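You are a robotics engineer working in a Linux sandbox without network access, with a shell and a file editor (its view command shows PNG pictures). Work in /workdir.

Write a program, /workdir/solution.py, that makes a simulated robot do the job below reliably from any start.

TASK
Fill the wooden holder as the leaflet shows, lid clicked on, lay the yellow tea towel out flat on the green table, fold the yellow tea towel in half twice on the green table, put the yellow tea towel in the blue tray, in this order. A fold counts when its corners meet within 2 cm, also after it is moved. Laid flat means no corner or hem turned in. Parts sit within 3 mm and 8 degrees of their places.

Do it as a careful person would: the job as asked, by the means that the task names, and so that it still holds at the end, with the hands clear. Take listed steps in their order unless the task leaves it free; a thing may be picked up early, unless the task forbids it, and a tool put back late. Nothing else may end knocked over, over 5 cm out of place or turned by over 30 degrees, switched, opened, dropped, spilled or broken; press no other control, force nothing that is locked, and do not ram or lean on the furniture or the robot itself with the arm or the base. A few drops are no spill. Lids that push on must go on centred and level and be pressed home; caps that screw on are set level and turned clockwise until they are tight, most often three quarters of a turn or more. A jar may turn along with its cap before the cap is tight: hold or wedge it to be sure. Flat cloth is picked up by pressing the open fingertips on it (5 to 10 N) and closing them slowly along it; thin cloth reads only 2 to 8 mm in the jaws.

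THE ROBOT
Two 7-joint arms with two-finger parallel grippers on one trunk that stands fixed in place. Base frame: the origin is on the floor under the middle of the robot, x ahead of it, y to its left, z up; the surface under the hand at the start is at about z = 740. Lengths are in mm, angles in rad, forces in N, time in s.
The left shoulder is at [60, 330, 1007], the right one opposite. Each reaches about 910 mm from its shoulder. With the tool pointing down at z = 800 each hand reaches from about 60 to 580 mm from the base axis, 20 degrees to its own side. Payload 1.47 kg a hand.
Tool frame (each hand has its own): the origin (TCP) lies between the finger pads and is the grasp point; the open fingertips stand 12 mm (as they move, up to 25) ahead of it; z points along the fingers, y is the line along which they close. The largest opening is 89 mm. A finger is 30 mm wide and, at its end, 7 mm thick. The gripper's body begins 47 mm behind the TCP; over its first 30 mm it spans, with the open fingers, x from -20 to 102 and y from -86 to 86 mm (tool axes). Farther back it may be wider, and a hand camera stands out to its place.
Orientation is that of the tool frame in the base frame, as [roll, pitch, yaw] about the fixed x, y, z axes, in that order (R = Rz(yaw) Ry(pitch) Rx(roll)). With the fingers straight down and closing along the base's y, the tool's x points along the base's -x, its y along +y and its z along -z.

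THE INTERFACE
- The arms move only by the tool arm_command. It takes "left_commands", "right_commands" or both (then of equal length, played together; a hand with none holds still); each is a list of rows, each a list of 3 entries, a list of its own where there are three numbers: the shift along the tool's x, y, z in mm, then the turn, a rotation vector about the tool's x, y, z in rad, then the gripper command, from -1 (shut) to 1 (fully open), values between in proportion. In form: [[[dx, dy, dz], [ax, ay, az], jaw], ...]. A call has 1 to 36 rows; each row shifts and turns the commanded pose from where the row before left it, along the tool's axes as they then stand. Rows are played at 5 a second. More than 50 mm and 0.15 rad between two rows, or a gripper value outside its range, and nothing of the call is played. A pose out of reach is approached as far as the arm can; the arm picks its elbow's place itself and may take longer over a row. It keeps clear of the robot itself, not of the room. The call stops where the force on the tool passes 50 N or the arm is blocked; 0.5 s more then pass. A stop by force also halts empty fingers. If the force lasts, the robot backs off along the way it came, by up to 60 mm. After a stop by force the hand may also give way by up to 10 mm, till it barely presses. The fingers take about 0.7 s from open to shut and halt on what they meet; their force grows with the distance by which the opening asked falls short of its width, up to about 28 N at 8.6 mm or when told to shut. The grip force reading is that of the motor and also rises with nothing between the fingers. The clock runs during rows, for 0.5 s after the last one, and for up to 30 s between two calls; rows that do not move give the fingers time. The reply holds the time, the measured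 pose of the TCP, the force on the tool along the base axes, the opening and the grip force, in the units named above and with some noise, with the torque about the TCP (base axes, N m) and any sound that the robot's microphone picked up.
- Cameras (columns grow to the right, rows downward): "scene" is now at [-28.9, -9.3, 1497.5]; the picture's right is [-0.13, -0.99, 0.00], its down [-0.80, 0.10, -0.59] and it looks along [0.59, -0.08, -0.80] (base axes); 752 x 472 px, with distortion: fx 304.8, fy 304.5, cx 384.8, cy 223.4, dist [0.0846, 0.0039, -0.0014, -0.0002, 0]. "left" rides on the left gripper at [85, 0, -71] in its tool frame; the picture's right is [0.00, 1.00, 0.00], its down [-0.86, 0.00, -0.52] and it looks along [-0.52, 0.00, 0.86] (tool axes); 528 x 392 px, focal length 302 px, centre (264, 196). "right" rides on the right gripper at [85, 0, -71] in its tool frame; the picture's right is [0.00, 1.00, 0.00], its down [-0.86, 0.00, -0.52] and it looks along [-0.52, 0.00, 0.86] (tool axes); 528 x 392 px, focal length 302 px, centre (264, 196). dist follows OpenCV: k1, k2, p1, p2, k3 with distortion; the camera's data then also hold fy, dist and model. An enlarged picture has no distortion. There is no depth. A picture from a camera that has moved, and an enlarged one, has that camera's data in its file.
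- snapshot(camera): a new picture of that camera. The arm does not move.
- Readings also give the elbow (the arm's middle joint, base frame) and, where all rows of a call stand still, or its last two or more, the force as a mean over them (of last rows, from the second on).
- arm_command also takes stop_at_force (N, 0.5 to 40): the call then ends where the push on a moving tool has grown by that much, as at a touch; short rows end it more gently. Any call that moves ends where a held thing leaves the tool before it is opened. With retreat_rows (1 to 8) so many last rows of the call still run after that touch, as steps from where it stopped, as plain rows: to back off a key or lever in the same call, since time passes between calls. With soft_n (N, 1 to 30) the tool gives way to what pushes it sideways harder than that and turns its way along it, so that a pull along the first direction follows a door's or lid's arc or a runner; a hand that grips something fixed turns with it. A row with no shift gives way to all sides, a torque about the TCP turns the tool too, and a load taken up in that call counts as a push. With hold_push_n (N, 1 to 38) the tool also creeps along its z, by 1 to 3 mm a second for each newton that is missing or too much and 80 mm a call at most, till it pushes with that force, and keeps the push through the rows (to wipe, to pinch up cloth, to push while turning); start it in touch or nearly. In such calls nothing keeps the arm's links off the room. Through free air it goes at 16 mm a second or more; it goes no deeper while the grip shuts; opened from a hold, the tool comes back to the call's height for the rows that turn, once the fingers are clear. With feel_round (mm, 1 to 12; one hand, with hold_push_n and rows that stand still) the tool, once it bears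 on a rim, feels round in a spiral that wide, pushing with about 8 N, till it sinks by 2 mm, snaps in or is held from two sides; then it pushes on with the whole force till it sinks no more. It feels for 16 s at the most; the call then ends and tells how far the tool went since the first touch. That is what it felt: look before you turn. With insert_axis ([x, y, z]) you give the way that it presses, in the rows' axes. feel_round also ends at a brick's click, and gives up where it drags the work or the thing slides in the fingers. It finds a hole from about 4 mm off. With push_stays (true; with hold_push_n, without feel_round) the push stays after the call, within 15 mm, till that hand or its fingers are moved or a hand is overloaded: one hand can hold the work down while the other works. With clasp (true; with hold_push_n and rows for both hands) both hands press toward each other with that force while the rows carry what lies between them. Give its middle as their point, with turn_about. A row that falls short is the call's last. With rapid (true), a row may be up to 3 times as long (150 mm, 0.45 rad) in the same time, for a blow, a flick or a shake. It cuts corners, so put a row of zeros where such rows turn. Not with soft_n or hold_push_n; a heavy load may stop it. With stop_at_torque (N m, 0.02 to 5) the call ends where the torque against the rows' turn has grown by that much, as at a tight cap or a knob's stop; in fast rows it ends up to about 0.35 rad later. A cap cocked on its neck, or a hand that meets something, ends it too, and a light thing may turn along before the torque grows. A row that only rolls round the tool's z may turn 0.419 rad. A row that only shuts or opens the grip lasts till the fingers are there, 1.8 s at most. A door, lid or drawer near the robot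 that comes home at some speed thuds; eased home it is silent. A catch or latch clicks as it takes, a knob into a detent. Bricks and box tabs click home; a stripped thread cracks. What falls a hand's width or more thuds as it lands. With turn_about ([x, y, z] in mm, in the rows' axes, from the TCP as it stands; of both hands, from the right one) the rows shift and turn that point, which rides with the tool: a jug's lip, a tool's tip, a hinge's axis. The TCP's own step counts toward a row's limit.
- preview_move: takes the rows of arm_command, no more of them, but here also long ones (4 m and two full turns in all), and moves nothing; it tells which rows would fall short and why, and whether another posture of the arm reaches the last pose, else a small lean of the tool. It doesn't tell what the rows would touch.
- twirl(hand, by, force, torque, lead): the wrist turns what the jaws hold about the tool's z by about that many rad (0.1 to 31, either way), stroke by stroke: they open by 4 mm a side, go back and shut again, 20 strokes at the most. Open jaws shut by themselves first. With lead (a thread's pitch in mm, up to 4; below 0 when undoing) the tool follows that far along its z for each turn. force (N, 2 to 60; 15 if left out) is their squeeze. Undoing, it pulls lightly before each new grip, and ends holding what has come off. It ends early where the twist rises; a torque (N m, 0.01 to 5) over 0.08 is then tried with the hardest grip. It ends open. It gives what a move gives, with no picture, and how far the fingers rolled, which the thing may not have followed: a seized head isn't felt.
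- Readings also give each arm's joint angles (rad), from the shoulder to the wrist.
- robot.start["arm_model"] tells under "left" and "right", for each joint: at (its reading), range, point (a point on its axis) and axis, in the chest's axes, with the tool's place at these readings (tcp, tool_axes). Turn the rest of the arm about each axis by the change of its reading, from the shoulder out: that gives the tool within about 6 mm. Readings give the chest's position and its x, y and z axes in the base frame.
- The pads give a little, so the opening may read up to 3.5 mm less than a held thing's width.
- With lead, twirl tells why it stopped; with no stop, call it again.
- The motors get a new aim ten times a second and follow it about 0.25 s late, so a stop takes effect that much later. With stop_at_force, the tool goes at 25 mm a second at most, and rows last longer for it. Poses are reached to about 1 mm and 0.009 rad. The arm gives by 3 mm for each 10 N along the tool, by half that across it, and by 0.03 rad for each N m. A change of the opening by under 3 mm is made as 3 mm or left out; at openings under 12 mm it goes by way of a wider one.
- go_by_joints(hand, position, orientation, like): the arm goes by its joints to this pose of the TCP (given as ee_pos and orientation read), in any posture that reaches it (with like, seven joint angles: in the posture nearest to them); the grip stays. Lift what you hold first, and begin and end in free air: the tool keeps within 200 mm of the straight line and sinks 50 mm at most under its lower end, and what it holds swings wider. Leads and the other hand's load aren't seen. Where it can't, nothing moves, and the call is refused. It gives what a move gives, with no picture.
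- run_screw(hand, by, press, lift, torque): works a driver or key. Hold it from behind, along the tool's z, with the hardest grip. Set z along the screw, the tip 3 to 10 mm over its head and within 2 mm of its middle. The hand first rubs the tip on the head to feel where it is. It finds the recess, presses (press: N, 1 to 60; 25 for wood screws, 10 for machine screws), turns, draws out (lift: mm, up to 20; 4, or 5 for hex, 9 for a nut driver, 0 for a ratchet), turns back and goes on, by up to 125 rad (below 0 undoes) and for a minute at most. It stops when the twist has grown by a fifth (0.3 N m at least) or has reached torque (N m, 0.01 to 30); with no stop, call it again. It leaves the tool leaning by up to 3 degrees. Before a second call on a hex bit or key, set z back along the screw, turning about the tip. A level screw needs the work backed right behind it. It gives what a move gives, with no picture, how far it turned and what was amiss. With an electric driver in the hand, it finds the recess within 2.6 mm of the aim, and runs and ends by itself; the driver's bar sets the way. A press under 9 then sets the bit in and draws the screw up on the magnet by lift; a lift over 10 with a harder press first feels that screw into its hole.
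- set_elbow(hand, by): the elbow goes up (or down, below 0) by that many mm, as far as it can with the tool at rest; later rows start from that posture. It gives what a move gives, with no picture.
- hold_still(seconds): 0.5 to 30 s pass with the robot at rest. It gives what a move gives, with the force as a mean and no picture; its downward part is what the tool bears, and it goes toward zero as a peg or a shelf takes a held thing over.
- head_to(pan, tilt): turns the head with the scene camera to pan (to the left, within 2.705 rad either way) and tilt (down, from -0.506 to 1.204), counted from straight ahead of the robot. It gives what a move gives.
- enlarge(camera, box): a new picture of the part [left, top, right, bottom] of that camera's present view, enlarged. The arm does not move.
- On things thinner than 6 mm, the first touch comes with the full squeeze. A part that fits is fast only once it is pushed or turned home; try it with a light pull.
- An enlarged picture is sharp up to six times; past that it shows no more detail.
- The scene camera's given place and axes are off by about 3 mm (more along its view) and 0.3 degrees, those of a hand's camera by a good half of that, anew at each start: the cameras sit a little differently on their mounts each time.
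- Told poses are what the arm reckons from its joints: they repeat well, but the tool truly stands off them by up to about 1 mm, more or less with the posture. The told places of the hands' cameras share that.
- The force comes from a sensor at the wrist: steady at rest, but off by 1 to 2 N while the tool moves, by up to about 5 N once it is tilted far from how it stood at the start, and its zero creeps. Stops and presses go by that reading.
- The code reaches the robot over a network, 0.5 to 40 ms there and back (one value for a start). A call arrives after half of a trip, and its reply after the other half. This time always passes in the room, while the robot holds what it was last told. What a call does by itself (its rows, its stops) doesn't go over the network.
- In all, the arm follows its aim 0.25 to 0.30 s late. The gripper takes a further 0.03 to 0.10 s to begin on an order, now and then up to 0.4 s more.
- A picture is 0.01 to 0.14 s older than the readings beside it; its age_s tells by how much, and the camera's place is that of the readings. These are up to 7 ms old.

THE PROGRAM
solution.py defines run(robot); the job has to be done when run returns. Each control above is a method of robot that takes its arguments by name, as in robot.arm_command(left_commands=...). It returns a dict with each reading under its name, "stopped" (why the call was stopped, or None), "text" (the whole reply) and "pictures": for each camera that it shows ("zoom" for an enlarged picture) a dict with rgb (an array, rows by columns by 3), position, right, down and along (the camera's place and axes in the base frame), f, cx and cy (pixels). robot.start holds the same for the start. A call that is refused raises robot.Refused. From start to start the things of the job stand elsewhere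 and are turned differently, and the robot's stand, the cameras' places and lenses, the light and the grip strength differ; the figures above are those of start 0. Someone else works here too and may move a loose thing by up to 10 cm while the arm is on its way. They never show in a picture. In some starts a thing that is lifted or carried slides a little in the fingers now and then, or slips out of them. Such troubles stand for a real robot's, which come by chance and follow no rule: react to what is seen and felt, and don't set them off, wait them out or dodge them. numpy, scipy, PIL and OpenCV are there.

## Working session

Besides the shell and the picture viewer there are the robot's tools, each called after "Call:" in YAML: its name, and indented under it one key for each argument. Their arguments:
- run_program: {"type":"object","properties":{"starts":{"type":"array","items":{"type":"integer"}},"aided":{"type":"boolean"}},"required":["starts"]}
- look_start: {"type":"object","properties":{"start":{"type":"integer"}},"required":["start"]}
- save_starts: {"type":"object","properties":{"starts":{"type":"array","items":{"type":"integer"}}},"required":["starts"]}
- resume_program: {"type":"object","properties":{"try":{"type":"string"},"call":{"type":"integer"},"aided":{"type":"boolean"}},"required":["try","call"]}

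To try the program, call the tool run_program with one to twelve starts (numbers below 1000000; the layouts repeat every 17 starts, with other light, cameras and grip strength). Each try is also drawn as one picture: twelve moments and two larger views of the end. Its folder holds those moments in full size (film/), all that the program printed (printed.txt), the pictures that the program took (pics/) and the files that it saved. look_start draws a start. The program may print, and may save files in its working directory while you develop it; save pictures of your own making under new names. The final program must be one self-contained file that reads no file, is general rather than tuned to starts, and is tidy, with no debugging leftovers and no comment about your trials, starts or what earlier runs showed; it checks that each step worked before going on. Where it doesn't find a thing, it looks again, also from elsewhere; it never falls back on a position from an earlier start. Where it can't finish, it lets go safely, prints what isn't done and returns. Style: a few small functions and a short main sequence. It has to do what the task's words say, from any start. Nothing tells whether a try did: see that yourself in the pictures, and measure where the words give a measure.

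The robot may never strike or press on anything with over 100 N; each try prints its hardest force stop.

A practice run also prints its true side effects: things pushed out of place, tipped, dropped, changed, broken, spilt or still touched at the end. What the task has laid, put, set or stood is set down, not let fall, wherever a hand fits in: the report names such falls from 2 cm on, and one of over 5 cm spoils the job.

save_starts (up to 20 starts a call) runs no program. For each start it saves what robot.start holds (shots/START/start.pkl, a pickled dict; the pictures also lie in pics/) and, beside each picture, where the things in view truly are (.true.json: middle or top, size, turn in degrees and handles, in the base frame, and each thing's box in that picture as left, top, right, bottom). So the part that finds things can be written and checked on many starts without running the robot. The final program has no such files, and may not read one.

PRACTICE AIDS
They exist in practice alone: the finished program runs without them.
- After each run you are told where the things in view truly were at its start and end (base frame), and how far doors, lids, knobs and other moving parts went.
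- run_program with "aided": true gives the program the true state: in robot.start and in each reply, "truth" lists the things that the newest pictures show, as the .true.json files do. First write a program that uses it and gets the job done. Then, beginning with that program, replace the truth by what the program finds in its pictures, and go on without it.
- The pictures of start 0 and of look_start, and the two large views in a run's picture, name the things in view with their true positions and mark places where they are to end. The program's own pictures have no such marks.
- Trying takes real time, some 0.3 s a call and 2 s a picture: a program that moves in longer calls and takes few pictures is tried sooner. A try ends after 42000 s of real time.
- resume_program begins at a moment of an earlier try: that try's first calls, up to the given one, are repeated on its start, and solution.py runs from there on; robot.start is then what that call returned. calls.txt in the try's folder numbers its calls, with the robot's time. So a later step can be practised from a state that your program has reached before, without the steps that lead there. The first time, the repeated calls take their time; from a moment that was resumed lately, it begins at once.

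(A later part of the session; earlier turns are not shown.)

```bash
cd /workdir; ls; ls dev; wc -l dev/*.py; cat dev/build.sh; cat dev/base.py
```

```text
__pycache__
dev
pics
runs
shots
solution.py
start0
view
base.py
build.sh
cloth.py
cloth0.py
dbg.py
e1.py
e10.py
e11.py
e12.py
e13.py
e2.py
e3.py
e4.py
e5.py
e6.py
e7.py
e8.py
e9.py
explib.py
fit.py
holder.py
kin.py
m1.py
m10.py
m11.py
m12.py
m13.py
m14.py
m15.py
m16.py
m17.py
m18.py
m19.py
m2.py
m20.py
m21.py
m22.py
m3.py
m4.py
m5.py
m6.py
m7.py
m8.py
m9.py
mock.py
mont.py
off.py
parts.py
towel.py
towel0.py
towel1.py
towel2.py
var.sh
   240 dev/base.py
   133 dev/cloth.py
   140 dev/cloth0.py
    50 dev/dbg.py
    26 dev/e1.py
    32 dev/e10.py
    32 dev/e11.py
    40 dev/e12.py
    17 dev/e13.py
    34 dev/e2.py
    10 dev/e3.py
    14 dev/e4.py
    19 dev/e5.py
    15 dev/e6.py
    22 dev/e7.py
    40 dev/e8.py
    47 dev/e9.py
    74 dev/explib.py
   103 dev/fit.py
   347 dev/holder.py
    34 dev/kin.py
    29 dev/m1.py
    43 dev/m10.py
     9 dev/m11.py
    23 dev/m12.py
    31 dev/m13.py
     8 dev/m14.py
    10 dev/m15.py
    17 dev/m16.py
    19 dev/m17.py
    19 dev/m18.py
    11 dev/m19.py
    51 dev/m2.py
    19 dev/m20.py
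    19 dev/m21.py
     6 dev/m22.py
    20 dev/m3.py
    36 dev/m4.py
    10 dev/m5.py
     9 dev/m6.py
     5 dev/m7.py
    15 dev/m8.py
    28 dev/m9.py
    38 dev/mock.py
    16 dev/mont.py
    36 dev/off.py
   247 dev/parts.py
   450 dev/towel.py
   324 dev/towel0.py
   369 dev/towel1.py
   382 dev/towel2.py
  3768 total
cd /workdir/dev; cat base.py fit.py parts.py holder.py cloth.py towel.py dbg.py $1 > ../solution.py; python3 -m py_compile ../solution.py
from dataclasses import dataclass
from itertools import permutations, product

import cv2
import numpy as np
from scipy import ndimage
from scipy.optimize import least_squares
from scipy.spatial.transform import Rotation

TABLE = 740.0
SHOULDER = {"left": np.array([60.0, 330.0]), "right": np.array([60.0, -330.0])}
SIDE = {"left": 1, "right": -1}
OTHER = {"left": "right", "right": "left"}
FULL_GAP = 89.0


def finger_reach(gap):
    """How far the fingertips stand ahead of the TCP at this opening."""
    return np.interp(gap, [0, 15, 30, 50, 70, 89], [24.5, 25.2, 24.8, 22.9, 18.6, 12.3])


class Trouble(Exception):
    """A step cannot be finished."""


# ---------------------------------------------------------------- geometry

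def unit(v):
    return np.asarray(v, float) / (np.linalg.norm(v) + 1e-9)


def heading(angle):
    return np.array([np.cos(angle), np.sin(angle)])


def angle_of(v):
    return np.arctan2(v[1], v[0])


def wrap(angle, period=2 * np.pi):
    return (angle + period / 2) % period - period / 2


def turned(points, angle):
    c, s = np.cos(angle), np.sin(angle)
    return np.asarray(points, float) @ np.array([[c, s], [-s, c]])


def at_height(points, z):
    points = np.asarray(points, float)
    return np.concatenate([points, np.broadcast_to(z, points.shape[:-1])[..., None]], -1)


def pose(xy, z, turn, lean=(0, 0)):
    """A hand pose: place, heading of the camera's side, and the fingers' lean from straight down."""
    return np.array([xy[0], xy[1], z, turn, lean[0], lean[1]], float)


def frame(p):
    return (Rotation.from_rotvec([p[5], -p[4], 0]) * Rotation.from_euler("z", p[3])).as_matrix()


def pose_of(place, axes, near_turn):
    lean = -unit(axes[:2, 2]) * np.arccos(np.clip(axes[2, 2], -1, 1))
    turn = angle_of(Rotation.from_rotvec([-lean[1], lean[0], 0]).apply(axes[:, 0]))
    return pose(place, place[2], near_turn + wrap(turn - near_turn), lean)


def tool_axes(p):
    return frame(p) * [1, -1, -1]


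def placed(p, points):
    return p[:3] + np.asarray(points, float) @ frame(p).T


def carried(p, old, new):
    """Where pose p comes to be when something fixed to it goes from pose old to pose new."""
    change = frame(new) @ frame(old).T
    return pose_of(new[:3] + change @ (p - old)[:3], change @ frame(p), p[3] + new[3] - old[3])


def raised(p, by):
    return p + [0, 0, by, 0, 0, 0]


def bearing(hand, xy):
    """The heading at which the wrist is in the middle of its range."""
    return angle_of(np.asarray(xy[:2]) - SHOULDER[hand])


def in_reach(hand, p, spare=15):
    """Whether the wrist is near enough to the shoulder at this pose."""
    fingers = tool_axes(p)[:, 2]
    flange = p[:3] - 247 * fingers - at_height(SHOULDER[hand], 1007)
    along = flange @ fingers
    return np.hypot(along, np.linalg.norm(flange - along * fingers) - 76) < 645 - spare


def upright(hand, xy, z, turn=None, lean=(0, 0)):
    """A pose in reach, with the fingers as near to upright, or to the given lean, as may be."""
    outward = bearing(hand, xy)
    turn = outward if turn is None else outward + wrap(turn - outward)
    for stoop in np.arange(0, 1.0, 0.025):
        p = pose(xy, z, turn, lean + stoop * heading(outward))
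        if in_reach(hand, p):
            break
    return p


def tips_at(p, place, gap):
    """The pose p shifted so that the fingertips are at the place."""
    return p + np.r_[place - placed(p, [0, 0, -finger_reach(gap)]), 0, 0, 0]


# ---------------------------------------------------------------- cameras

class View:
    """A picture with its camera."""

    def __init__(self, picture):
        self.rgb = picture["rgb"]
        self.eye = np.array(picture["position"], float)
        axes = np.array([picture["right"], picture["down"], picture["along"]], float)
        self.axes = Rotation.from_matrix(axes).as_matrix()
        self.focal = np.array([picture["f"], picture.get("fy", picture["f"])])
        self.centre = np.array([picture["cx"], picture["cy"]]) - 0.5
        self.k1 = picture["dist"][0] if "dist" in picture else 0.0

    def pixels(self, points):
        local = (np.asarray(points, float) - self.eye) @ self.axes.T
        flat = local[..., :2] / np.maximum(local[..., 2:], 1.0)
        return self.centre + self.focal * flat * (1 + self.k1 * (flat ** 2).sum(-1, keepdims=True))

    def on_plane(self, pixels, z):
        flat = (np.asarray(pixels, float) - self.centre) / self.focal
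        flat = flat / (1 + self.k1 * (flat ** 2).sum(-1, keepdims=True))
        rays = at_height(flat, 1.0) @ self.axes
        return self.eye[:2] + rays[..., :2] * (z - self.eye[2]) / rays[..., 2:]


# ---------------------------------------------------------------- the robot

class Rig:
    """The robot, moved by absolute poses and finger gaps."""

    def __init__(self, robot):
        self.robot = robot
        self.state = robot.start
        self.gap = {hand: FULL_GAP if self.width(hand) > 80 else 0.0 for hand in SIDE}
        self.sounds, self.parked = [], set()
        self.scene_error = np.zeros(3)

    def width(self, hand):
        return self.state[hand + "_grip_width"]

    def force(self, hand):
        return np.array(self.state[hand + "_contact_force"])

    def pose(self, hand):
        place = self.state[hand + "_ee_pos"]
        axes = Rotation.from_euler("xyz", self.state[hand + "_orientation"]).as_matrix()
        wrist = bearing(hand, place) + SIDE[hand] * self.state[hand + "_joint angles"][6]
        return pose_of(place, axes * [1, -1, -1], wrist)

    def play(self, paths, **options):
        """Plays lists of (pose, gap), one entry a row; tells whether the robot stopped early."""
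        rows = {}
        for hand, path in paths.items():
            last, rows[hand] = self.pose(hand), []
            for p, gap in path:
                axes = tool_axes(last)
                turn = Rotation.from_matrix(axes.T @ tool_axes(p)).as_rotvec()
                jaw = float(np.clip(2 * gap / FULL_GAP - 1, -1, 1))
                rows[hand].append([((p - last)[:3] @ axes).round(4).tolist(), turn.round(6).tolist(), jaw])
                last = p
        for first in range(0, len(path), 36):
            commands = {hand + "_commands": rows[hand][first:first + 36] for hand in rows}
            self.state = self.robot.arm_command(**commands, **options)
            self.parked -= set(paths)
            self.sounds += [line for line in self.state["text"].splitlines() if line.startswith("heard")]
            self.gap.update({hand: paths[hand][first:first + 36][-1][1] for hand in paths})
            astray = max(np.linalg.norm((self.pose(hand) - paths[hand][first:first + 36][-1][0])[:3]) for hand in paths)
            if astray > 12 and not self.state["stopped"] and "hold_push_n" not in options:
                note("ASTRAY", astray, {h: self.pose(h) - paths[h][first:first + 36][-1][0] for h in paths}, self.state["text"].splitlines()[-1][:200])
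            if self.state["stopped"] or astray > 25:
                return True
        return False

    def move(self, goals, gap=None, step=45.0, rest=0, **options):
        """Takes each hand in goals through its pose or list of poses, all hands in step."""
        legs = {hand: np.vstack([self.pose(hand), goal]) for hand, goal in goals.items()}
        paths = {hand: [] for hand in goals}
        for spans in zip(*(np.diff(leg, axis=0) for leg in legs.values())):
            count = max(max(np.linalg.norm(s[:3]) / step, (abs(s[3]) + np.linalg.norm(s[4:])) / 0.14) for s in spans)
            count = max(1, int(np.ceil(count)))
            for (hand, path), span in zip(paths.items(), spans):
                start = path[-1] if path else legs[hand][0]
                path += [start + span * k / count for k in range(1, count + 1)]
        return self.play({hand: [(p, self.gap[hand] if gap is None else gap) for p in path + path[-1:] * rest]
                          for hand, path in paths.items()}, **options)

    def rise(self, hand, z=TABLE + 130):
        now = self.pose(hand)
        if now[2] < z - 5:
            self.move({hand: upright(hand, now, z, now[3])})

    def look(self, hand, xy, height):
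        """The hand camera's view from above a place, with the fingers open."""
        self.rise(hand)
        self.move({hand: upright(hand, xy, TABLE + height)}, gap=FULL_GAP, rest=1)
        return self.view(hand)

    def park(self, hand):
        """Takes an empty hand out of the head's view of the table."""
        if hand in self.parked:
            return
        self.rise(hand)
        self.parked.add(hand)
        goal = pose((270, 540 * SIDE[hand]), 1020, 0.8 * SIDE[hand])
        self.state = self.robot.go_by_joints(
            hand=hand, position=goal[:3].tolist(), like=[-0.8, -0.6, 0, 2.5, 0, 1.25, 0],
            orientation=Rotation.from_matrix(tool_axes(goal)).as_euler("xyz").tolist())

    def corrected(self, camera, picture):
        view = View(picture)
        view.eye -= self.scene_error * (camera == "scene")
        return view

    def view(self, camera):
        return self.corrected(camera, self.robot.snapshot(camera=camera)["pictures"][camera])

    def close_view(self, camera, whole, points):
        """An enlarged picture that just holds the points; whole is a present view of that camera."""
        pixels = whole.pixels(points).reshape(-1, 2)
        size = np.array(whole.rgb.shape[1::-1])
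        half = size / 2 * np.clip((np.ptp(pixels, axis=0) / size).max(), 1 / 6, 1)
        middle = np.clip((pixels.min(0) + pixels.max(0)) / 2, half, size - half)
        box = [int(round(v)) for v in (*(middle - half), *(middle + half))]
        return self.corrected(camera, self.robot.enlarge(camera=camera, box=box)["pictures"]["zoom"])
```

```bash
cd /workdir; cat dev/towel.py
```

```text
# ---------------------------------------------------------------- handling the towel

RNG = np.random.default_rng()
TRY = dict(gap=56.0, inset=36.0, force=8, nod=-0.5, until=14, nod1=0.0, grip='side', hgap=40, hin=30, hside=24, iron=3, back=0)


def pinch_pose(hand, xy, outward, gap, leeway=3, least_pitch=0.0, later=0.0):
    """The effort and the hand's pose with the fingertips down at xy, closing across the heading.

    The wrist must have room to turn by `later`.
    """
    ahead, choices = bearing(hand, xy), []
    for flip, skew in product((0, np.pi), np.arange(-leeway, leeway + 1) * np.pi / 12):
        twist = wrap(outward + flip + skew - ahead)
        way = heading(ahead + twist) * np.sign(np.cos(twist))
        for pitch in np.arange(least_pitch, 0.65, 0.05):
            place = at_height(xy + 12 * np.sin(pitch) * way, TABLE + 15 * np.sin(pitch))
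            p = tips_at(pose(xy, 0, ahead + twist, pitch * way), place, gap)
            if abs(twist) < 2.5 and in_reach(hand, raised(p, 50)):
                stoop = pitch * (4 if np.cos(twist) > 0 else 8)
                choices.append((stoop + abs(skew) + 0.3 * max(abs(twist), abs(twist + later)), p))
                break
    return min(choices, key=lambda choice: choice[0], default=(np.inf, None))


def inside(corner):
    return corner.xy - TRY["inset"] * heading(corner.outward)


def giving_way(hand, xy, other):
    """The lean of a hand that makes room for the other arm, which reaches past it."""
    crowding = np.clip(2 - SIDE[hand] * (xy[1] - other[1]) / 100, 0, 1) * np.clip((other[0] - xy[0]) / 100, 0, 1)
    return 0.6 * crowding * heading(bearing(hand, xy))


class Towel:
    """Spreads, folds and carries the towel."""

    def __init__(self, rig, table, holder):
        self.rig, self.table, self.front = rig, table, table[0][0]
        self.lane = min(50, placed(holder, prism(box(*HOLDER[:2]), 0, 0))[:, 1].min() - 80)  # leftmost way past the holder
        self.grid = Map(table[0] - 40, table[1] + 40, 4)
        self.free = np.ones(self.grid.shape, bool)
        self.twist = {}  # for each hand that holds cloth: its heading less that of the way out from the other hand

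    def observe(self, tag="observe"):
        """The towel as the head sees it with the empty hands out of the way."""
        rig, (low, high) = self.rig, self.table
        for hand in SIDE.keys() - self.twist.keys():
            rig.park(hand)
        whole = rig.view("scene")
        cloth = Cloth(whole, low - [0, 40], high + [0, 40], 2.5)
        if cloth.area < 5000:
            raise Trouble("the towel is nowhere to be seen")
        if not self.twist:
            bare = ndimage.distance_transform_edt(cloth.grid.value(cloth.mask, self.grid.xy) < 0.5) > 3
            self.free[bare] = self.grid.layer(whole, colours(whole)["green"], TABLE)[bare] > 0.5
            self.free &= ((self.grid.xy > low) & (self.grid.xy < high)).all(-1)
            self.room = (ndimage.distance_transform_edt(self.free) - ndimage.distance_transform_edt(~self.free)) * self.grid.cell
        frame = cloth.frame()
        close = rig.close_view("scene", whole, at_height(frame.mean(0) + 1.15 * (frame - frame.mean(0)), TABLE))
        cloth = self.cloth_in(close, frame.min(0) - 40, frame.max(0) + 40)
        towel_note(tag, close, cloth)
        return cloth

    def cloth_in(self, view, low, high):
        return Cloth(view, np.maximum(low, [self.front - 4, -np.inf]), high)

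    def place_for(self, length, width, best_y=0.0, turns=np.radians(np.arange(-20, 21, 4))):
        """Middle and heading of a free place near the table's front, with the length running away from the robot."""
        middles = Map((self.front + length / 2, -250), (self.front + length / 2 + 90, 250), 5).xy.reshape(-1, 2)
        points = np.stack(np.meshgrid(np.linspace(-0.5, 0.5, 17) * length, np.linspace(-0.5, 0.5, 13) * width), -1)
        choices = []
        for turn in turns:
            clear = self.grid.value(self.room, middles[:, None] + turned(points.reshape(-1, 2), turn)).min(1)
            score = np.minimum(clear, 25) + 0.15 * np.minimum(clear, 50) - 0.2 * middles[:, 0]
            score -= 0.03 * abs(middles[:, 1] - best_y + 200 * turn) + 20 * abs(turn)
            choices.append((score.max(), middles[score.argmax()], turn, clear[score.argmax()]))
        note("place", *max(choices, key=lambda choice: choice[0])[1:])
        return max(choices, key=lambda choice: choice[0])[1:3]

    # -- holding

    def holding(self, hand, xy, z, outward, lean=(0, 0)):
        """The pose at which the held place is there, with its outer side turned that way."""
        now, ahead = self.rig.pose(hand)[3], bearing(hand, xy)
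        turn = now + wrap(outward + self.twist[hand] - now)
        p = upright(hand, xy, TABLE + z + 25, ahead + np.clip(turn - ahead, -2.6, 2.6), lean)
        return tips_at(p, at_height(xy, TABLE + z), 0)

    def tips(self, hand):
        return placed(self.rig.pose(hand), [0, 0, -finger_reach(0)]) - [0, 0, TABLE]

    def holds(self, hand):
        return self.rig.width(hand) > 0.5

    def carry(self, goals, step=25, **options):
        """Moves hands that hold cloth, and checks that they still do."""
        stopped = self.rig.move(goals, step=step, **options)
        if not all(map(self.holds, self.twist)):
            note("LOST", [self.rig.width(hand) for hand in self.twist], self.rig.state["stopped"])
            raise Lost
        if stopped and "stop_at_force" not in options:
            note("stopped", self.rig.state["stopped"][:200])

    def edge(self):
        """How the two hands stand: the middle's x, y and height, the heading from right to left, the spacing."""
        left, right = self.tips("left"), self.tips("right")
        line = np.pi / 2 + wrap(angle_of(left - right) - np.pi / 2)
        return np.array([*(left + right) / 2, line, np.linalg.norm(left - right)])

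    def sweep(self, edges, step=25, leans=None, **options):
        """Takes the two hands through a list of edges."""
        stops, goals = [self.edge()], {hand: [] for hand in SIDE}
        for edge in np.array(edges, float):
            count = 1 + int(np.linalg.norm((edge - stops[-1]) * [1, 1, 1, 300, 0]) / 75)
            stops += list(np.linspace(stops[-1], edge, count + 1)[1:])
        for (x, y, z, line, spacing), (hand, side) in product(stops[1:], SIDE.items()):
            own, other = [x, y] + side * spacing / 2 * np.outer([1, -1], heading(line))
            lean = turned(leans[hand], line - np.pi / 2) if leans else giving_way(hand, own, other)
            goals[hand].append(self.holding(hand, own, z, line + (side - 1) * np.pi / 2, lean))
        self.carry(goals, step, **options)

    def pinch(self, grips, gap, until=0, drift=(0, 0)):
        """Presses open fingertips on the cloth and closes them along it; tells whether they all hold it.

        grips gives each hand's pose and the heading of the cloth's edge there. From the gap `until` on the
        fingers shut clear of the table. The hands go `drift` far for each millimetre that a finger closes.
        """
        rig = self.rig
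        for hand, (p, _) in grips.items():
            rig.move({hand: raised(p, 30)}, gap=gap, step=25, rest=1)
            if np.linalg.norm(rig.pose(hand)[:2] - p[:2]) > 10:
                note("NOT REACHED", hand, rig.pose(hand) - p, rig.state["text"][:300])
                raise Lost
            rig.move({hand: raised(p, -8)}, step=5, stop_at_force=4)
        z0, t0 = [round(float(rig.pose(hand)[2] - p[2]), 1) for hand, (p, _) in grips.items()], TAP.t
        if all(rig.pose(hand)[2] < p[2] + 16 for hand, (p, _) in grips.items()):
            closing = [(np.r_[np.multiply(drift, (gap - g) / 2), finger_reach(g) - finger_reach(gap), 0, 0, 0], g)
                       for g in [*np.linspace(gap, until, 10), until]]
            rig.play({hand: [(rig.pose(hand) + shift, g) for shift, g in closing] for hand in grips}, hold_push_n=TRY["force"])
            if until:
                rig.move({hand: raised(rig.pose(hand), 6) for hand in grips})
                rig.move({hand: rig.pose(hand) for hand in grips}, gap=0, rest=1)
        w, t1 = [rig.width(hand) for hand in grips], TAP.t
        rig.move({hand: raised(rig.pose(hand), 16) for hand in grips}, step=8)
        held = all(self.holds(hand) and rig.width(hand) < 22 for hand in grips)
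        note("PINCHED", "+".join(grips), gap, until, TRY["force"], "ok" if held else "EMPTY", z0, t1 - t0, w, [rig.width(hand) for hand in grips], *[p[3:] for p, _ in grips.values()])
        if held:
            self.twist.update({hand: rig.pose(hand)[3] - outward for hand, (_, outward) in grips.items()})
        else:
            rig.move({hand: rig.pose(hand) for hand in grips}, gap=gap, rest=1)
            rig.move({hand: raised(rig.pose(hand), 60) for hand in grips})
        return held

    def release(self, gap=50, hands=SIDE):
        """Opens the fingers that hold cloth and lifts them off it."""
        rig, hands = self.rig, [hand for hand in hands if self.twist.pop(hand, None) is not None]
        if hands:
            note("   release at", [self.tips(hand) for hand in hands])
            rig.move({hand: rig.pose(hand) for hand in hands}, gap=gap, rest=2)
            rig.move({hand: raised(rig.pose(hand), 60) for hand in hands}, step=30)

    def put_down(self):
        """After a mishap, lets whatever is still held sink onto the free middle of the table."""
        self.release(hands=[hand for hand in self.twist if not self.holds(hand)])
        if any(self.tips(hand)[2] > 60 or self.tips(hand)[0] < self.front for hand in self.twist):
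            for hand in SIDE.keys() - self.twist.keys():
                self.rig.park(hand)
            y, ways = self.place_for(*TOWEL)[0][1], {}
            for hand in self.twist:
                own = y + 110 * SIDE[hand] * (len(self.twist) - 1)
                stops = [(self.tips(hand)[:2], 480), ((self.front + 300, own), 480), ((self.front + 150, own), 30)]
                ways[hand] = [self.holding(hand, xy, z, SIDE[hand] * np.pi / 2) for xy, z in stops]
            self.rig.move(ways, step=25)
        self.release()

    # -- spreading

    def effort(self, hand, corner):
        spot = inside(corner)
        if spot[0] < self.front + 16:
            return np.inf
        cramped = spot[0] > self.front + 45 and self.grid.value(self.room, spot[None])[0] < 30
        return pinch_pose(hand, spot, corner.outward, TRY["gap"])[0] + 12 * cramped

    def choose_corners(self, cloth, chance):
        """Pointed places for the hands: far apart, and best of all a true corner for the left one."""
        efforts = {(hand, k): self.effort(hand, c) for hand in SIDE for k, c in enumerate(cloth.corners)}
        choices = [(np.tanh(3 * cloth.corners[k].quality) - 0.15 * effort - 1 + chance * RNG.random(), {hand: cloth.corners[k]})
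                   for (hand, k), effort in efforts.items()]
        for (i, a), (j, b) in permutations(enumerate(cloth.corners), 2):
            line, apart = angle_of(inside(a) - inside(b)), np.linalg.norm(inside(a) - inside(b))
            worth = 2.5 * np.clip((a.quality - 0.15) / 0.3, 0, 1) + 0.7 * np.tanh(3 * b.quality) + 0.003 * min(apart, 350)
            worth += 0.3 * np.sin(line) - 0.15 * (efforts["left", i] + efforts["right", j]) + chance * RNG.random()
            if apart > 180 and np.sin(line) > -0.2:
                choices.append((worth, {"left": a, "right": b}))
        worth, corners = max(choices, key=lambda choice: choice[0], default=(-np.inf, None))
        if worth == -np.inf:
            raise Trouble("the towel is out of reach")
        return corners

    def pinch_corners(self, corners):
        """Pinches up pointed places, the nearer one first."""
        rig, gap = self.rig, TRY["gap"]
        for hand in sorted(corners, key=lambda hand: corners[hand].xy[0]):
            corner = corners[hand]
            note("pinch", hand, corner.xy, corner.quality, corner.outward, true_miss(corner.xy))
            p = pinch_pose(hand, inside(corner), corner.outward, gap)[1]
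            rig.move({hand: upright(hand, p, TABLE + 140, p[3])}, gap=gap)
            if not self.pinch({hand: (p, corner.outward)}, gap):
                raise Lost
            self.twist[hand] = -1.3 * SIDE[hand]
            if len(self.twist) < len(corners):
                xy = self.tips(hand)[:2]
                lean = giving_way(hand, xy, corners[OTHER[hand]].xy) - [0, 0.2 * SIDE[hand]]
                self.carry({hand: self.holding(hand, xy, 22, SIDE[hand] * np.pi / 2, lean)})

    def stretch(self):
        """Lifts the towel and pulls it taut between the hands; returns their spacing."""
        x, y, _, line, spacing = self.edge()
        spacing, high = max(spacing - 10, 180), [self.front + 130, self.lane - 130, 470, np.pi / 2]
        self.sweep([[x, y, 200, line, spacing], [*high, spacing]], 30, rest=2)
        self.sweep([[*high, 540]], 5, stop_at_force=2.5)
        self.sweep([[*high, self.edge()[4] - 6]])
        towel_peek(self.rig, "stretched", self.edge()[4])
        return self.edge()[4]

    def lay_forward(self, middle, turn, length, leans=None, nod=0.0, low=16):
        """Draws what hangs from the hands over the table's front edge, so that it comes to lie behind them."""
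        line, spacing, ahead = turn + np.pi / 2, self.edge()[4], heading(turn)
        start, end = middle - (middle[0] - self.front + 70) / ahead[0] * ahead, middle + (length / 2 - 25) * ahead
        self.sweep([[*start, length + 30, line, spacing], [*start, length / 2, line, spacing]], 30, leans, rest=2)
        leans = leans and {hand: lean + [nod, 0] for hand, lean in leans.items()}
        self.sweep([[*(end - 60 * ahead), low + 30, line, spacing], [*end, low, line, spacing]], 20, leans)

    def open_out(self, corners, keep_hold):
        """Lifts the towel by pointed places and lays it out; the left hand may keep hold of its corner."""
        self.pinch_corners(corners)
        if len(self.twist) == 1:
            hand, = self.twist
            self.carry({hand: self.holding(hand, self.tips(hand)[:2], 200, SIDE[hand] * np.pi / 2)})
            return self.put_down()
        spacing = self.stretch()
        if spacing < 280:
            self.lay_forward(*self.place_for(*TOWEL), TOWEL[0])
        else:
            length = np.interp(spacing, [280, 380], [420, 340])
            self.lay_forward(np.array([self.front + 35 + length / 2, self.lane - spacing / 2]), 0, length, low=42)
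        self.release(TRY["gap"], ["right"] if keep_hold and not 205 < spacing < 260 else SIDE)

    def next_corner(self, cloth):
        """The corner at the other end of the hem that leaves the left hand, or None."""
        held = self.tips("left")[:2]
        for corner in cloth.corners:
            away, way = np.linalg.norm(corner.xy - held), angle_of(corner.xy - held)
            fits = min(abs(away - 290), abs(away - 420)) < 35 and abs(wrap(way - corner.outward - np.pi / 4)) < 0.4
            note("    next?", corner.xy, corner.quality, away, wrap(way - corner.outward), fits)
            if fits and corner.quality > 0.15 and self.effort("right", corner) < 12:
                return corner
        return None

    def pinch_hem(self, corners, facing, later):
        """Pinches both corners of a short hem, with wrists that can then turn by `later`."""
        rig, grips = self.rig, {}
        for hand in sorted(corners, key=lambda hand: corners[hand][0]):
            xy, other = corners[hand], corners[OTHER[hand]]
            away, gap = angle_of(xy - other), TRY["hgap"] if TRY["grip"] == "side" else TRY["gap"]
            pitch = 0.4 * (other[0] - xy[0] > 200)
            note("pinch", hand, xy, 1.0, true_miss(xy))
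            if TRY["grip"] == "side":
                p = pinch_pose(hand, xy - TRY["hside"] * heading(away) - TRY["hin"] * heading(facing), away, gap, 0, pitch, later)[1]
            else:
                out = angle_of(heading(away) + heading(facing))
                p = pinch_pose(hand, xy - 36 * heading(out), out, gap, 3, pitch, later)[1]
            if p is None:
                note("NOT IN REACH")
                raise Lost
            rig.move({hand: [upright(hand, p, TABLE + 140, p[3], p[4:]), raised(p, 40)]}, gap=gap)
            grips[hand] = p, away
        if not self.pinch(grips, gap):
            raise Lost
        return gap

    def let_lie(self, gap):
        rig, edge = self.rig, self.edge()
        if TRY["back"]:
            self.sweep([edge - np.r_[TRY["back"] * heading(edge[3] - np.pi / 2) * self.facing, 8, 0, 0]], 10)
        if TRY["iron"]:
            hands, drift = list(self.twist), heading(edge[3] - np.pi / 2) * self.facing * (TRY["grip"] == "side")
            rig.move({hand: raised(rig.pose(hand), -22) for hand in hands}, step=4, stop_at_force=2)
            opening = [(np.r_[drift * g / 2, finger_reach(g) - finger_reach(0), 0, 0, 0], g) for g in np.linspace(0, gap, 6)]
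            rig.play({hand: [(rig.pose(hand) + shift, g) for shift, g in opening] for hand in hands}, hold_push_n=TRY["iron"])
        self.release(gap)

    def turn_aside(self, left, right, facing):
        """Lays a short hem that faces the robot down on the left; returns where its corners then are."""
        gap, self.facing = self.pinch_hem({"left": right, "right": left}, facing, wrap(np.pi / 2 - facing)), -1
        x, y, _, line, spacing = self.edge()
        near, lane = self.front + 190, self.lane - 30
        self.sweep([[x, y, 200, line, spacing], [near + 45, lane - 250, 450, 1.05, spacing]], 30, rest=3)
        self.sweep([[near + 10, lane - 240, 140, 0.7, spacing], [near, lane - 50, 30, 0, spacing], [near, lane, 16, 0, spacing]], 20)
        self.let_lie(gap)
        cloth = self.observe()
        return [cloth.tip_near((near + side * 155, lane + 35), np.pi / 2 - side * np.pi / 4) for side in (-1, 1)]

    def use_hem(self, left, right):
        """Lays the towel out by a short hem, which must not turn over under the fingers."""
        facing = wrap(angle_of(left - right) - np.pi / 2)
        note("HEM", facing, np.linalg.norm(left - right))
        if abs(facing) > 1.85:
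            left, right = self.turn_aside(left, right, facing)
            facing = wrap(angle_of(left - right) - np.pi / 2)
        gap, self.facing = self.pinch_hem({"left": left, "right": right}, facing, -facing), 1
        self.stretch()
        self.lay_forward(*self.place_for(*TOWEL), TOWEL[0])
        self.let_lie(gap)

    def spread(self):
        """Works from any corner along the hems to a short one, and by that lays the towel out flat."""
        hems = kept = 0
        for attempt in range(40):
            cloth = self.observe()
            hem = cloth.short_hem() if hems < 3 else None
            if TAP.t > TRY.get("limit", 1e9):
                break
            try:
                if self.twist:
                    corner, kept = not hem and self.next_corner(cloth), kept + 1
                    self.open_out({"right": corner}, kept < 3) if corner else self.release(TRY["gap"])
                elif cloth.is_folded(0):
                    return cloth
                elif hem:
                    hems += 1
                    self.use_hem(*hem)
                else:
                    corners, hems, kept = self.choose_corners(cloth, min(0.1 * attempt, 0.8)), 0, 0
                    self.open_out(corners, "left" in corners and corners["left"].quality > 0.3)
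            except Lost:
                self.put_down()
        self.release()
        raise Trouble("the towel does not lie flat")

    # -- folding

    def aim(self, hand, side, p):
        """Finds the middle of a side again with the hand's camera, and corrects the pose p for it."""
        if p is None:
            note("NOT IN REACH")
            raise Lost
        above = upright(hand, p, TABLE + 280, p[3])
        self.rig.move({hand: above - np.r_[200 * above[4:], 0, 0, 0, 0]}, gap=FULL_GAP, rest=1)
        view = self.rig.view(hand)
        xy = self.cloth_in(view, side.xy - 290, side.xy + 290).middle_of(side)
        note("side", hand, side.xy, None if xy is None else xy - side.xy, side.outward, *towel_state())
        keep("side", view, xy=side.xy, outward=side.outward, truth=TAP.truth.get("yellow tea towel"))
        if xy is None:
            note("NOT THERE")
            raise Lost
        return p + np.r_[xy - side.xy, 0, 0, 0, 0]

    def pinch_ridge(self, sides, gap, until):
        """Pinches up a ridge across the towel, by the very middles of two sides at once."""
        grips = {}
        for hand, side, pitch in sides:
            p = self.aim(hand, side, pinch_pose(hand, side.xy - 26 * heading(side.outward), side.outward, gap, 0, pitch)[1])
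            self.rig.move({hand: raised(p, 40)}, gap=gap, step=30)
            grips[hand] = p, side.outward
        if not self.pinch(grips, gap, until):
            raise Lost

    def drape(self, length, place, leans, nod):
        """Lifts the towel by the held middles of two sides, and lays its two halves down together."""
        x, y, _, line, spacing = self.edge()
        self.sweep([[x, y, length + 30, line, spacing]], 15, leans, rest=2)
        towel_peek(self.rig, "draped", spacing)
        self.lay_forward(*place, length, leans, nod)
        towel_peek(self.rig, "folded", spacing, self.rig.width("left"), self.rig.width("right"))
        self.release(30)

    def halve(self, cloth):
        """The first fold."""
        _, right, _, left = cloth.sides()
        self.pinch_ridge([("left", left, 0), ("right", right, 0)], 36, 0)
        self.drape(TOWEL[0] / 2, self.place_for(TOWEL[0] / 2, TOWEL[1], 0, (-0.2, 0.2)), {hand: np.zeros(2) for hand in SIDE}, TRY["nod1"])

    def quarter(self, cloth):
        """The second fold, across the first."""
        hems, _, crease, _ = cloth.sides()
        near = "left" if hems.xy[1] > crease.xy[1] else "right"
        self.pinch_ridge([(near, hems, 0.25), (OTHER[near], crease, 0)], 78, TRY["until"])
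        leans = {near: np.array([0, -0.25 * SIDE[near]]), OTHER[near]: np.zeros(2)}
        self.drape(TOWEL[1] / 2, self.place_for(TOWEL[1] / 2 + 20, TOWEL[0] / 2, -40), leans, TRY["nod"])

    # -- putting it away

    def find_tray(self):
        """The tray's middle and the heading of its length."""
        view, grid = self.rig.view("scene"), Map(self.table[0] - 60, self.table[1] + 60, 2.5)
        blue = largest_patch(ndimage.binary_opening(grid.layer(view, colours(view)["blue"], TABLE + 22) > 0.5))
        if blue.sum() * grid.cell ** 2 < 20000:
            raise Trouble("the tray is nowhere to be seen")
        frame = cv2.boxPoints(cv2.minAreaRect(np.float32(grid.xy[blue]))).astype(float)
        return frame.mean(0), angle_of(max(frame[1] - frame[0], frame[2] - frame[1], key=np.linalg.norm))

    def scoop(self, crease):
        """Grips all layers at the middle of the crease: one finger pins them while the other pushes them up."""
        ahead, gap = heading(crease.outward), 78
        spot = crease.xy - 21 * ahead
        p = self.aim("right", crease, pinch_pose("right", spot, crease.outward + np.pi / 2, gap, 0)[1])
        p = tips_at(p - np.r_[0, 0, 0, 0, 0.04 * ahead], placed(p, [0, 0, -finger_reach(gap)]), gap)
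        if not self.pinch({"right": (p, crease.outward)}, gap, 0, -ahead) or self.rig.width("right") < 7:
            raise Lost

    def put_away(self, cloth):
        """Draws the folded towel round by its crease, and over the rim into the tray."""
        hand, crease = "right", cloth.sides()[2]
        tray, turn = self.find_tray()
        note("tray", tray, turn, TAP.truth.get("tray"))
        self.scoop(crease)
        outward = -np.pi / 2 + wrap(turn, np.pi)
        start, end = self.tips(hand)[:2], tray - 170 * heading(outward)
        knee = np.array([end[0], start[1]])
        curve = [self.holding(hand, (1 - s) ** 2 * start + 2 * s * (1 - s) * knee + s * s * end, 25,
                              crease.outward + s * (outward - crease.outward)) for s in np.linspace(0, 1, 7)[1:]]
        self.carry({hand: curve}, 15)
        towel_close(self.rig, "turned", end)
        self.carry({hand: [self.holding(hand, tray + across * heading(outward), z, outward)
                           for across, z in [(-140, 65), (-90, 65), (-30, 50), (35, 20)]]}, 12)
        towel_close(self.rig, "in the tray", tray)
        self.release(40)

    def tidy(self):
        """Spreads the towel, folds it twice and puts it away, going on each time from what is seen of it."""
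        cloth, stage = self.spread(), 0
        for attempt in range(8):
            note("STAGE", stage)
            try:
                (self.halve, self.quarter, self.put_away)[stage](cloth)
                stage += 1
            except Lost:
                self.put_down()
            cloth = self.observe(("observe", "fold1", "fold2", "tray")[stage])
            if stage == 3:
                return
            if not cloth.is_folded(stage):
                cloth, stage = self.spread(), 0
        raise Trouble("the towel is not folded and in the tray")
```

```bash
cd /workdir; cat dev/cloth.py; cat dev/e5.py
```

```text
# ---------------------------------------------------------------- seeing the towel

TOWEL = (445.0, 308.0)


class Lost(Exception):
    """The towel is not in the fingers, or not where it should be."""


@dataclass
class Corner:
    xy: np.ndarray
    outward: float  # heading of its tip
    quality: float  # near 1 for a corner of the hems that lies flat and bare


class Cloth:
    """What a picture shows of the towel, laid onto the table's level."""

    def __init__(self, view, low, high, cell=1.25):
        self.grid = grid = Map(low, high, cell)
        colour, (red, blue) = colours(view), tints(view)

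        def layer(image):
            return grid.layer(view, image, TABLE + 1)

        yellow = ndimage.binary_opening(layer(colour["yellow"]) > 0.5, iterations=round(2.5 / cell))
        self.ground = layer(colour["green"] | colour["blue"]) > 0.5
        near_yellow = ndimage.distance_transform_edt(~yellow) * grid.cell < 13
        cloth = (layer((red > -0.14) & (red < 0.5)) > 0.5) & near_yellow
        self.mask = ndimage.binary_fill_holes(largest_patch(ndimage.binary_opening(cloth, iterations=2)))
        self.area = self.mask.sum() * grid.cell ** 2
        self.green, self.blue = layer(colour["green"]) > 0.5, layer(colour["blue"]) > 0.5
        self.light = np.log(layer(view.rgb[..., 0]) + 6)
        along_x, along_y = np.gradient(ndimage.gaussian_filter(layer(blue), 1))
        self.weave = (along_x + 1j * along_y) ** 4 / (along_x ** 2 + along_y ** 2 + 1e-9)
        self.corners = self.find_corners() if self.area > 1000 and cell < 2 else []

    def outline(self):
        """Points around the towel, a millimetre apart."""
        cells = max(cv2.findContours(np.uint8(self.mask), cv2.RETR_EXTERNAL, cv2.CHAIN_APPROX_NONE)[0], key=len)
        points = ndimage.gaussian_filter1d(self.grid.xy[cells[:, 0, 1], cells[:, 0, 0]], 1.5, axis=0, mode="wrap")
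        run = np.r_[0, np.linalg.norm(np.diff(points, axis=0), axis=1).cumsum()]
        return np.column_stack([np.interp(np.arange(run[-1]), run, column) for column in points.T])

    def find_corners(self):
        """The pointed places of the outline, the most corner-like first."""
        points = self.outline()
        back, ahead = np.roll(points, 25, axis=0) - points, np.roll(points, -25, axis=0) - points
        depth = np.linalg.norm(back + ahead, axis=1) * self.grid.value(self.mask, points + (back + ahead) / 3)
        tips = np.flatnonzero((depth > 14) & (depth == ndimage.maximum_filter1d(depth, 41, mode="wrap")))
        return sorted((self.judge(np.roll(points, -tip, axis=0)) for tip in tips), key=lambda corner: -corner.quality)

    def judge(self, points):
        """Rates the first of the outline's points: straight hems at a right angle, square to the check, no creases."""
        hems = points[6:42], points[:-42:-1][5:]
        ways = [unit(hem[18:].mean(0) - hem[:18].mean(0)) for hem in hems]
        normals = np.array([turned(way, np.pi / 2) for way in ways])
        crooked = max(np.std(hem @ normal) for hem, normal in zip(hems, normals))
        skew, outward = np.arcsin(ways[0] @ ways[1]), angle_of(-ways[0] - ways[1])
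        xy = np.linalg.lstsq(normals, [hem.mean(0) @ normal for hem, normal in zip(hems, normals)], rcond=None)[0]
        if np.linalg.norm(xy - points[0]) > 8:
            xy = points[0]
        inside = self.grid.filled(xy + np.array([[5, 5], [48, 5], [38, 38], [5, 48]]) @ ways) & self.mask
        if inside.sum() < 100:
            return Corner(points[0], outward, 0.0)
        square = -(self.weave[inside].sum() * np.exp(-4j * outward)).real / abs(self.weave[inside]).sum()
        bare = self.grid.value(self.ground, xy + np.vstack([np.outer(np.arange(0, 40, 4), a) - 6 * b
                                                            for a, b in (ways, ways[::-1])])).mean()
        faults = [crooked / 1.0, skew / 0.35, (1 - square) / 0.5, self.light[inside].std() / 0.12, (1 - bare) / 0.3]
        corner = Corner(xy, outward, 1 / (1 + np.sum(np.square(faults))))
        corner.faults = np.array(faults)
        return corner

    def frame(self):
        """The corners of the smallest rectangle around the towel."""
        return cv2.boxPoints(cv2.minAreaRect(np.float32(self.grid.xy[self.mask]))).astype(float)

    def short_hem(self):
        """The two corners of a short hem that lies bare, left one first as seen from the cloth; else None."""
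        choices = []
        for left, right in permutations(self.corners, 2):
            facing, apart = angle_of(left.xy - right.xy) - np.pi / 2, np.linalg.norm(left.xy - right.xy)
            askew = max(abs(wrap(left.outward - facing - np.pi / 4)), abs(wrap(right.outward - facing + np.pi / 4)))
            if -22 < apart - TOWEL[1] < 25 and askew < 0.35 and min(left.quality, right.quality) > 0.2:
                choices.append((min(left.quality, right.quality) - 0.5 * (abs(wrap(facing)) < 0.8), left.xy, right.xy))
        return max(choices, key=lambda choice: choice[0])[1:] if choices else None

    def tip_near(self, xy, outward):
        """The outline's outermost point in that direction, which has to be near the place."""
        points = self.outline()
        tip = points[np.argmax(points @ heading(outward))]
        if np.linalg.norm(tip - xy) > 50:
            note("NOT THERE", tip, xy)
            raise Lost
        return tip

    def tips(self):
        """The outline's four outermost points in the order near left, near right, far right, far left."""
        frame, points = self.frame(), self.outline()
        ways = [unit(unit(frame[k] - frame[k - 1]) + unit(frame[k] - frame[k - 3])) for k in range(4)]
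        ways.sort(key=lambda way: (angle_of(way) - np.pi / 2) % (2 * np.pi))
        return np.array([points[np.argmax(points @ way)] for way in ways])

    def lengths(self):
        """Lengths of the near, right, far and left side."""
        return np.linalg.norm(self.tips() - np.roll(self.tips(), -1, axis=0), axis=1)

    def sides(self):
        """The middles of the near, right, far and left side."""
        middles = (self.tips() + np.roll(self.tips(), -1, axis=0)) / 2
        return [Corner(xy, angle_of(xy - middles[k - 2]), 1.0) for k, xy in enumerate(middles)]

    def middle_of(self, side):
        """Where this picture shows the middle of the side; None if it is not near that place."""
        depth, along = turned(self.grid.xy[self.mask] - side.xy, -side.outward).T
        hem = depth[abs(along) < 15].max(initial=-np.inf)
        if abs(hem) > 35:
            return None
        band = along[(depth < hem - 20) & (depth > hem - 70)]
        shift, length = band.mean(), np.sqrt(12) * band.std()
        note("   band", length, shift)
        if length > TOWEL[0] - 30:  # a long side's slack is in its far half, where it was let go
            shift -= np.sin(side.outward) * (458 - length) / 2
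        return side.xy + turned([hem, shift], side.outward) if abs(shift) < 25 else None

    def is_folded(self, times):
        """Whether the towel has the outline that it should have after so many folds, with nothing turned in."""
        width, depth = [TOWEL[::-1], (TOWEL[1], TOWEL[0] / 2), (TOWEL[0] / 2, TOWEL[1] / 2)][times]
        over = self.lengths() - [width, depth] * 2
        return over.min() > (-14, -16, -25)[times] and over.max() < (20, 20, 35)[times] and self.area > 0.96 * width * depth
def run(robot):
    robot = Tap(robot); rig = Rig(robot)
    rig.park('right'); rig.park('left')
    table = find_table(rig.view('scene'))
    f = Filling(rig, table)
    try:
        f.fill()
    except Trouble as e:
        note('TROUBLE', e); print(e); return
    note('PART1 DONE real', time.time()-robot.t0, 'scene error', rig.scene_error, 'holder', f.holder)
    rig.park('left')
    table = find_table(rig.view('scene'))
    t = Towel(rig, table, f.holder)
    TRY['limit'] = robot.t + 600
    try:
        t.tidy()
    except Trouble as e:
        note('TROUBLE', e); print(e)
    note('real', time.time()-robot.t0)
```

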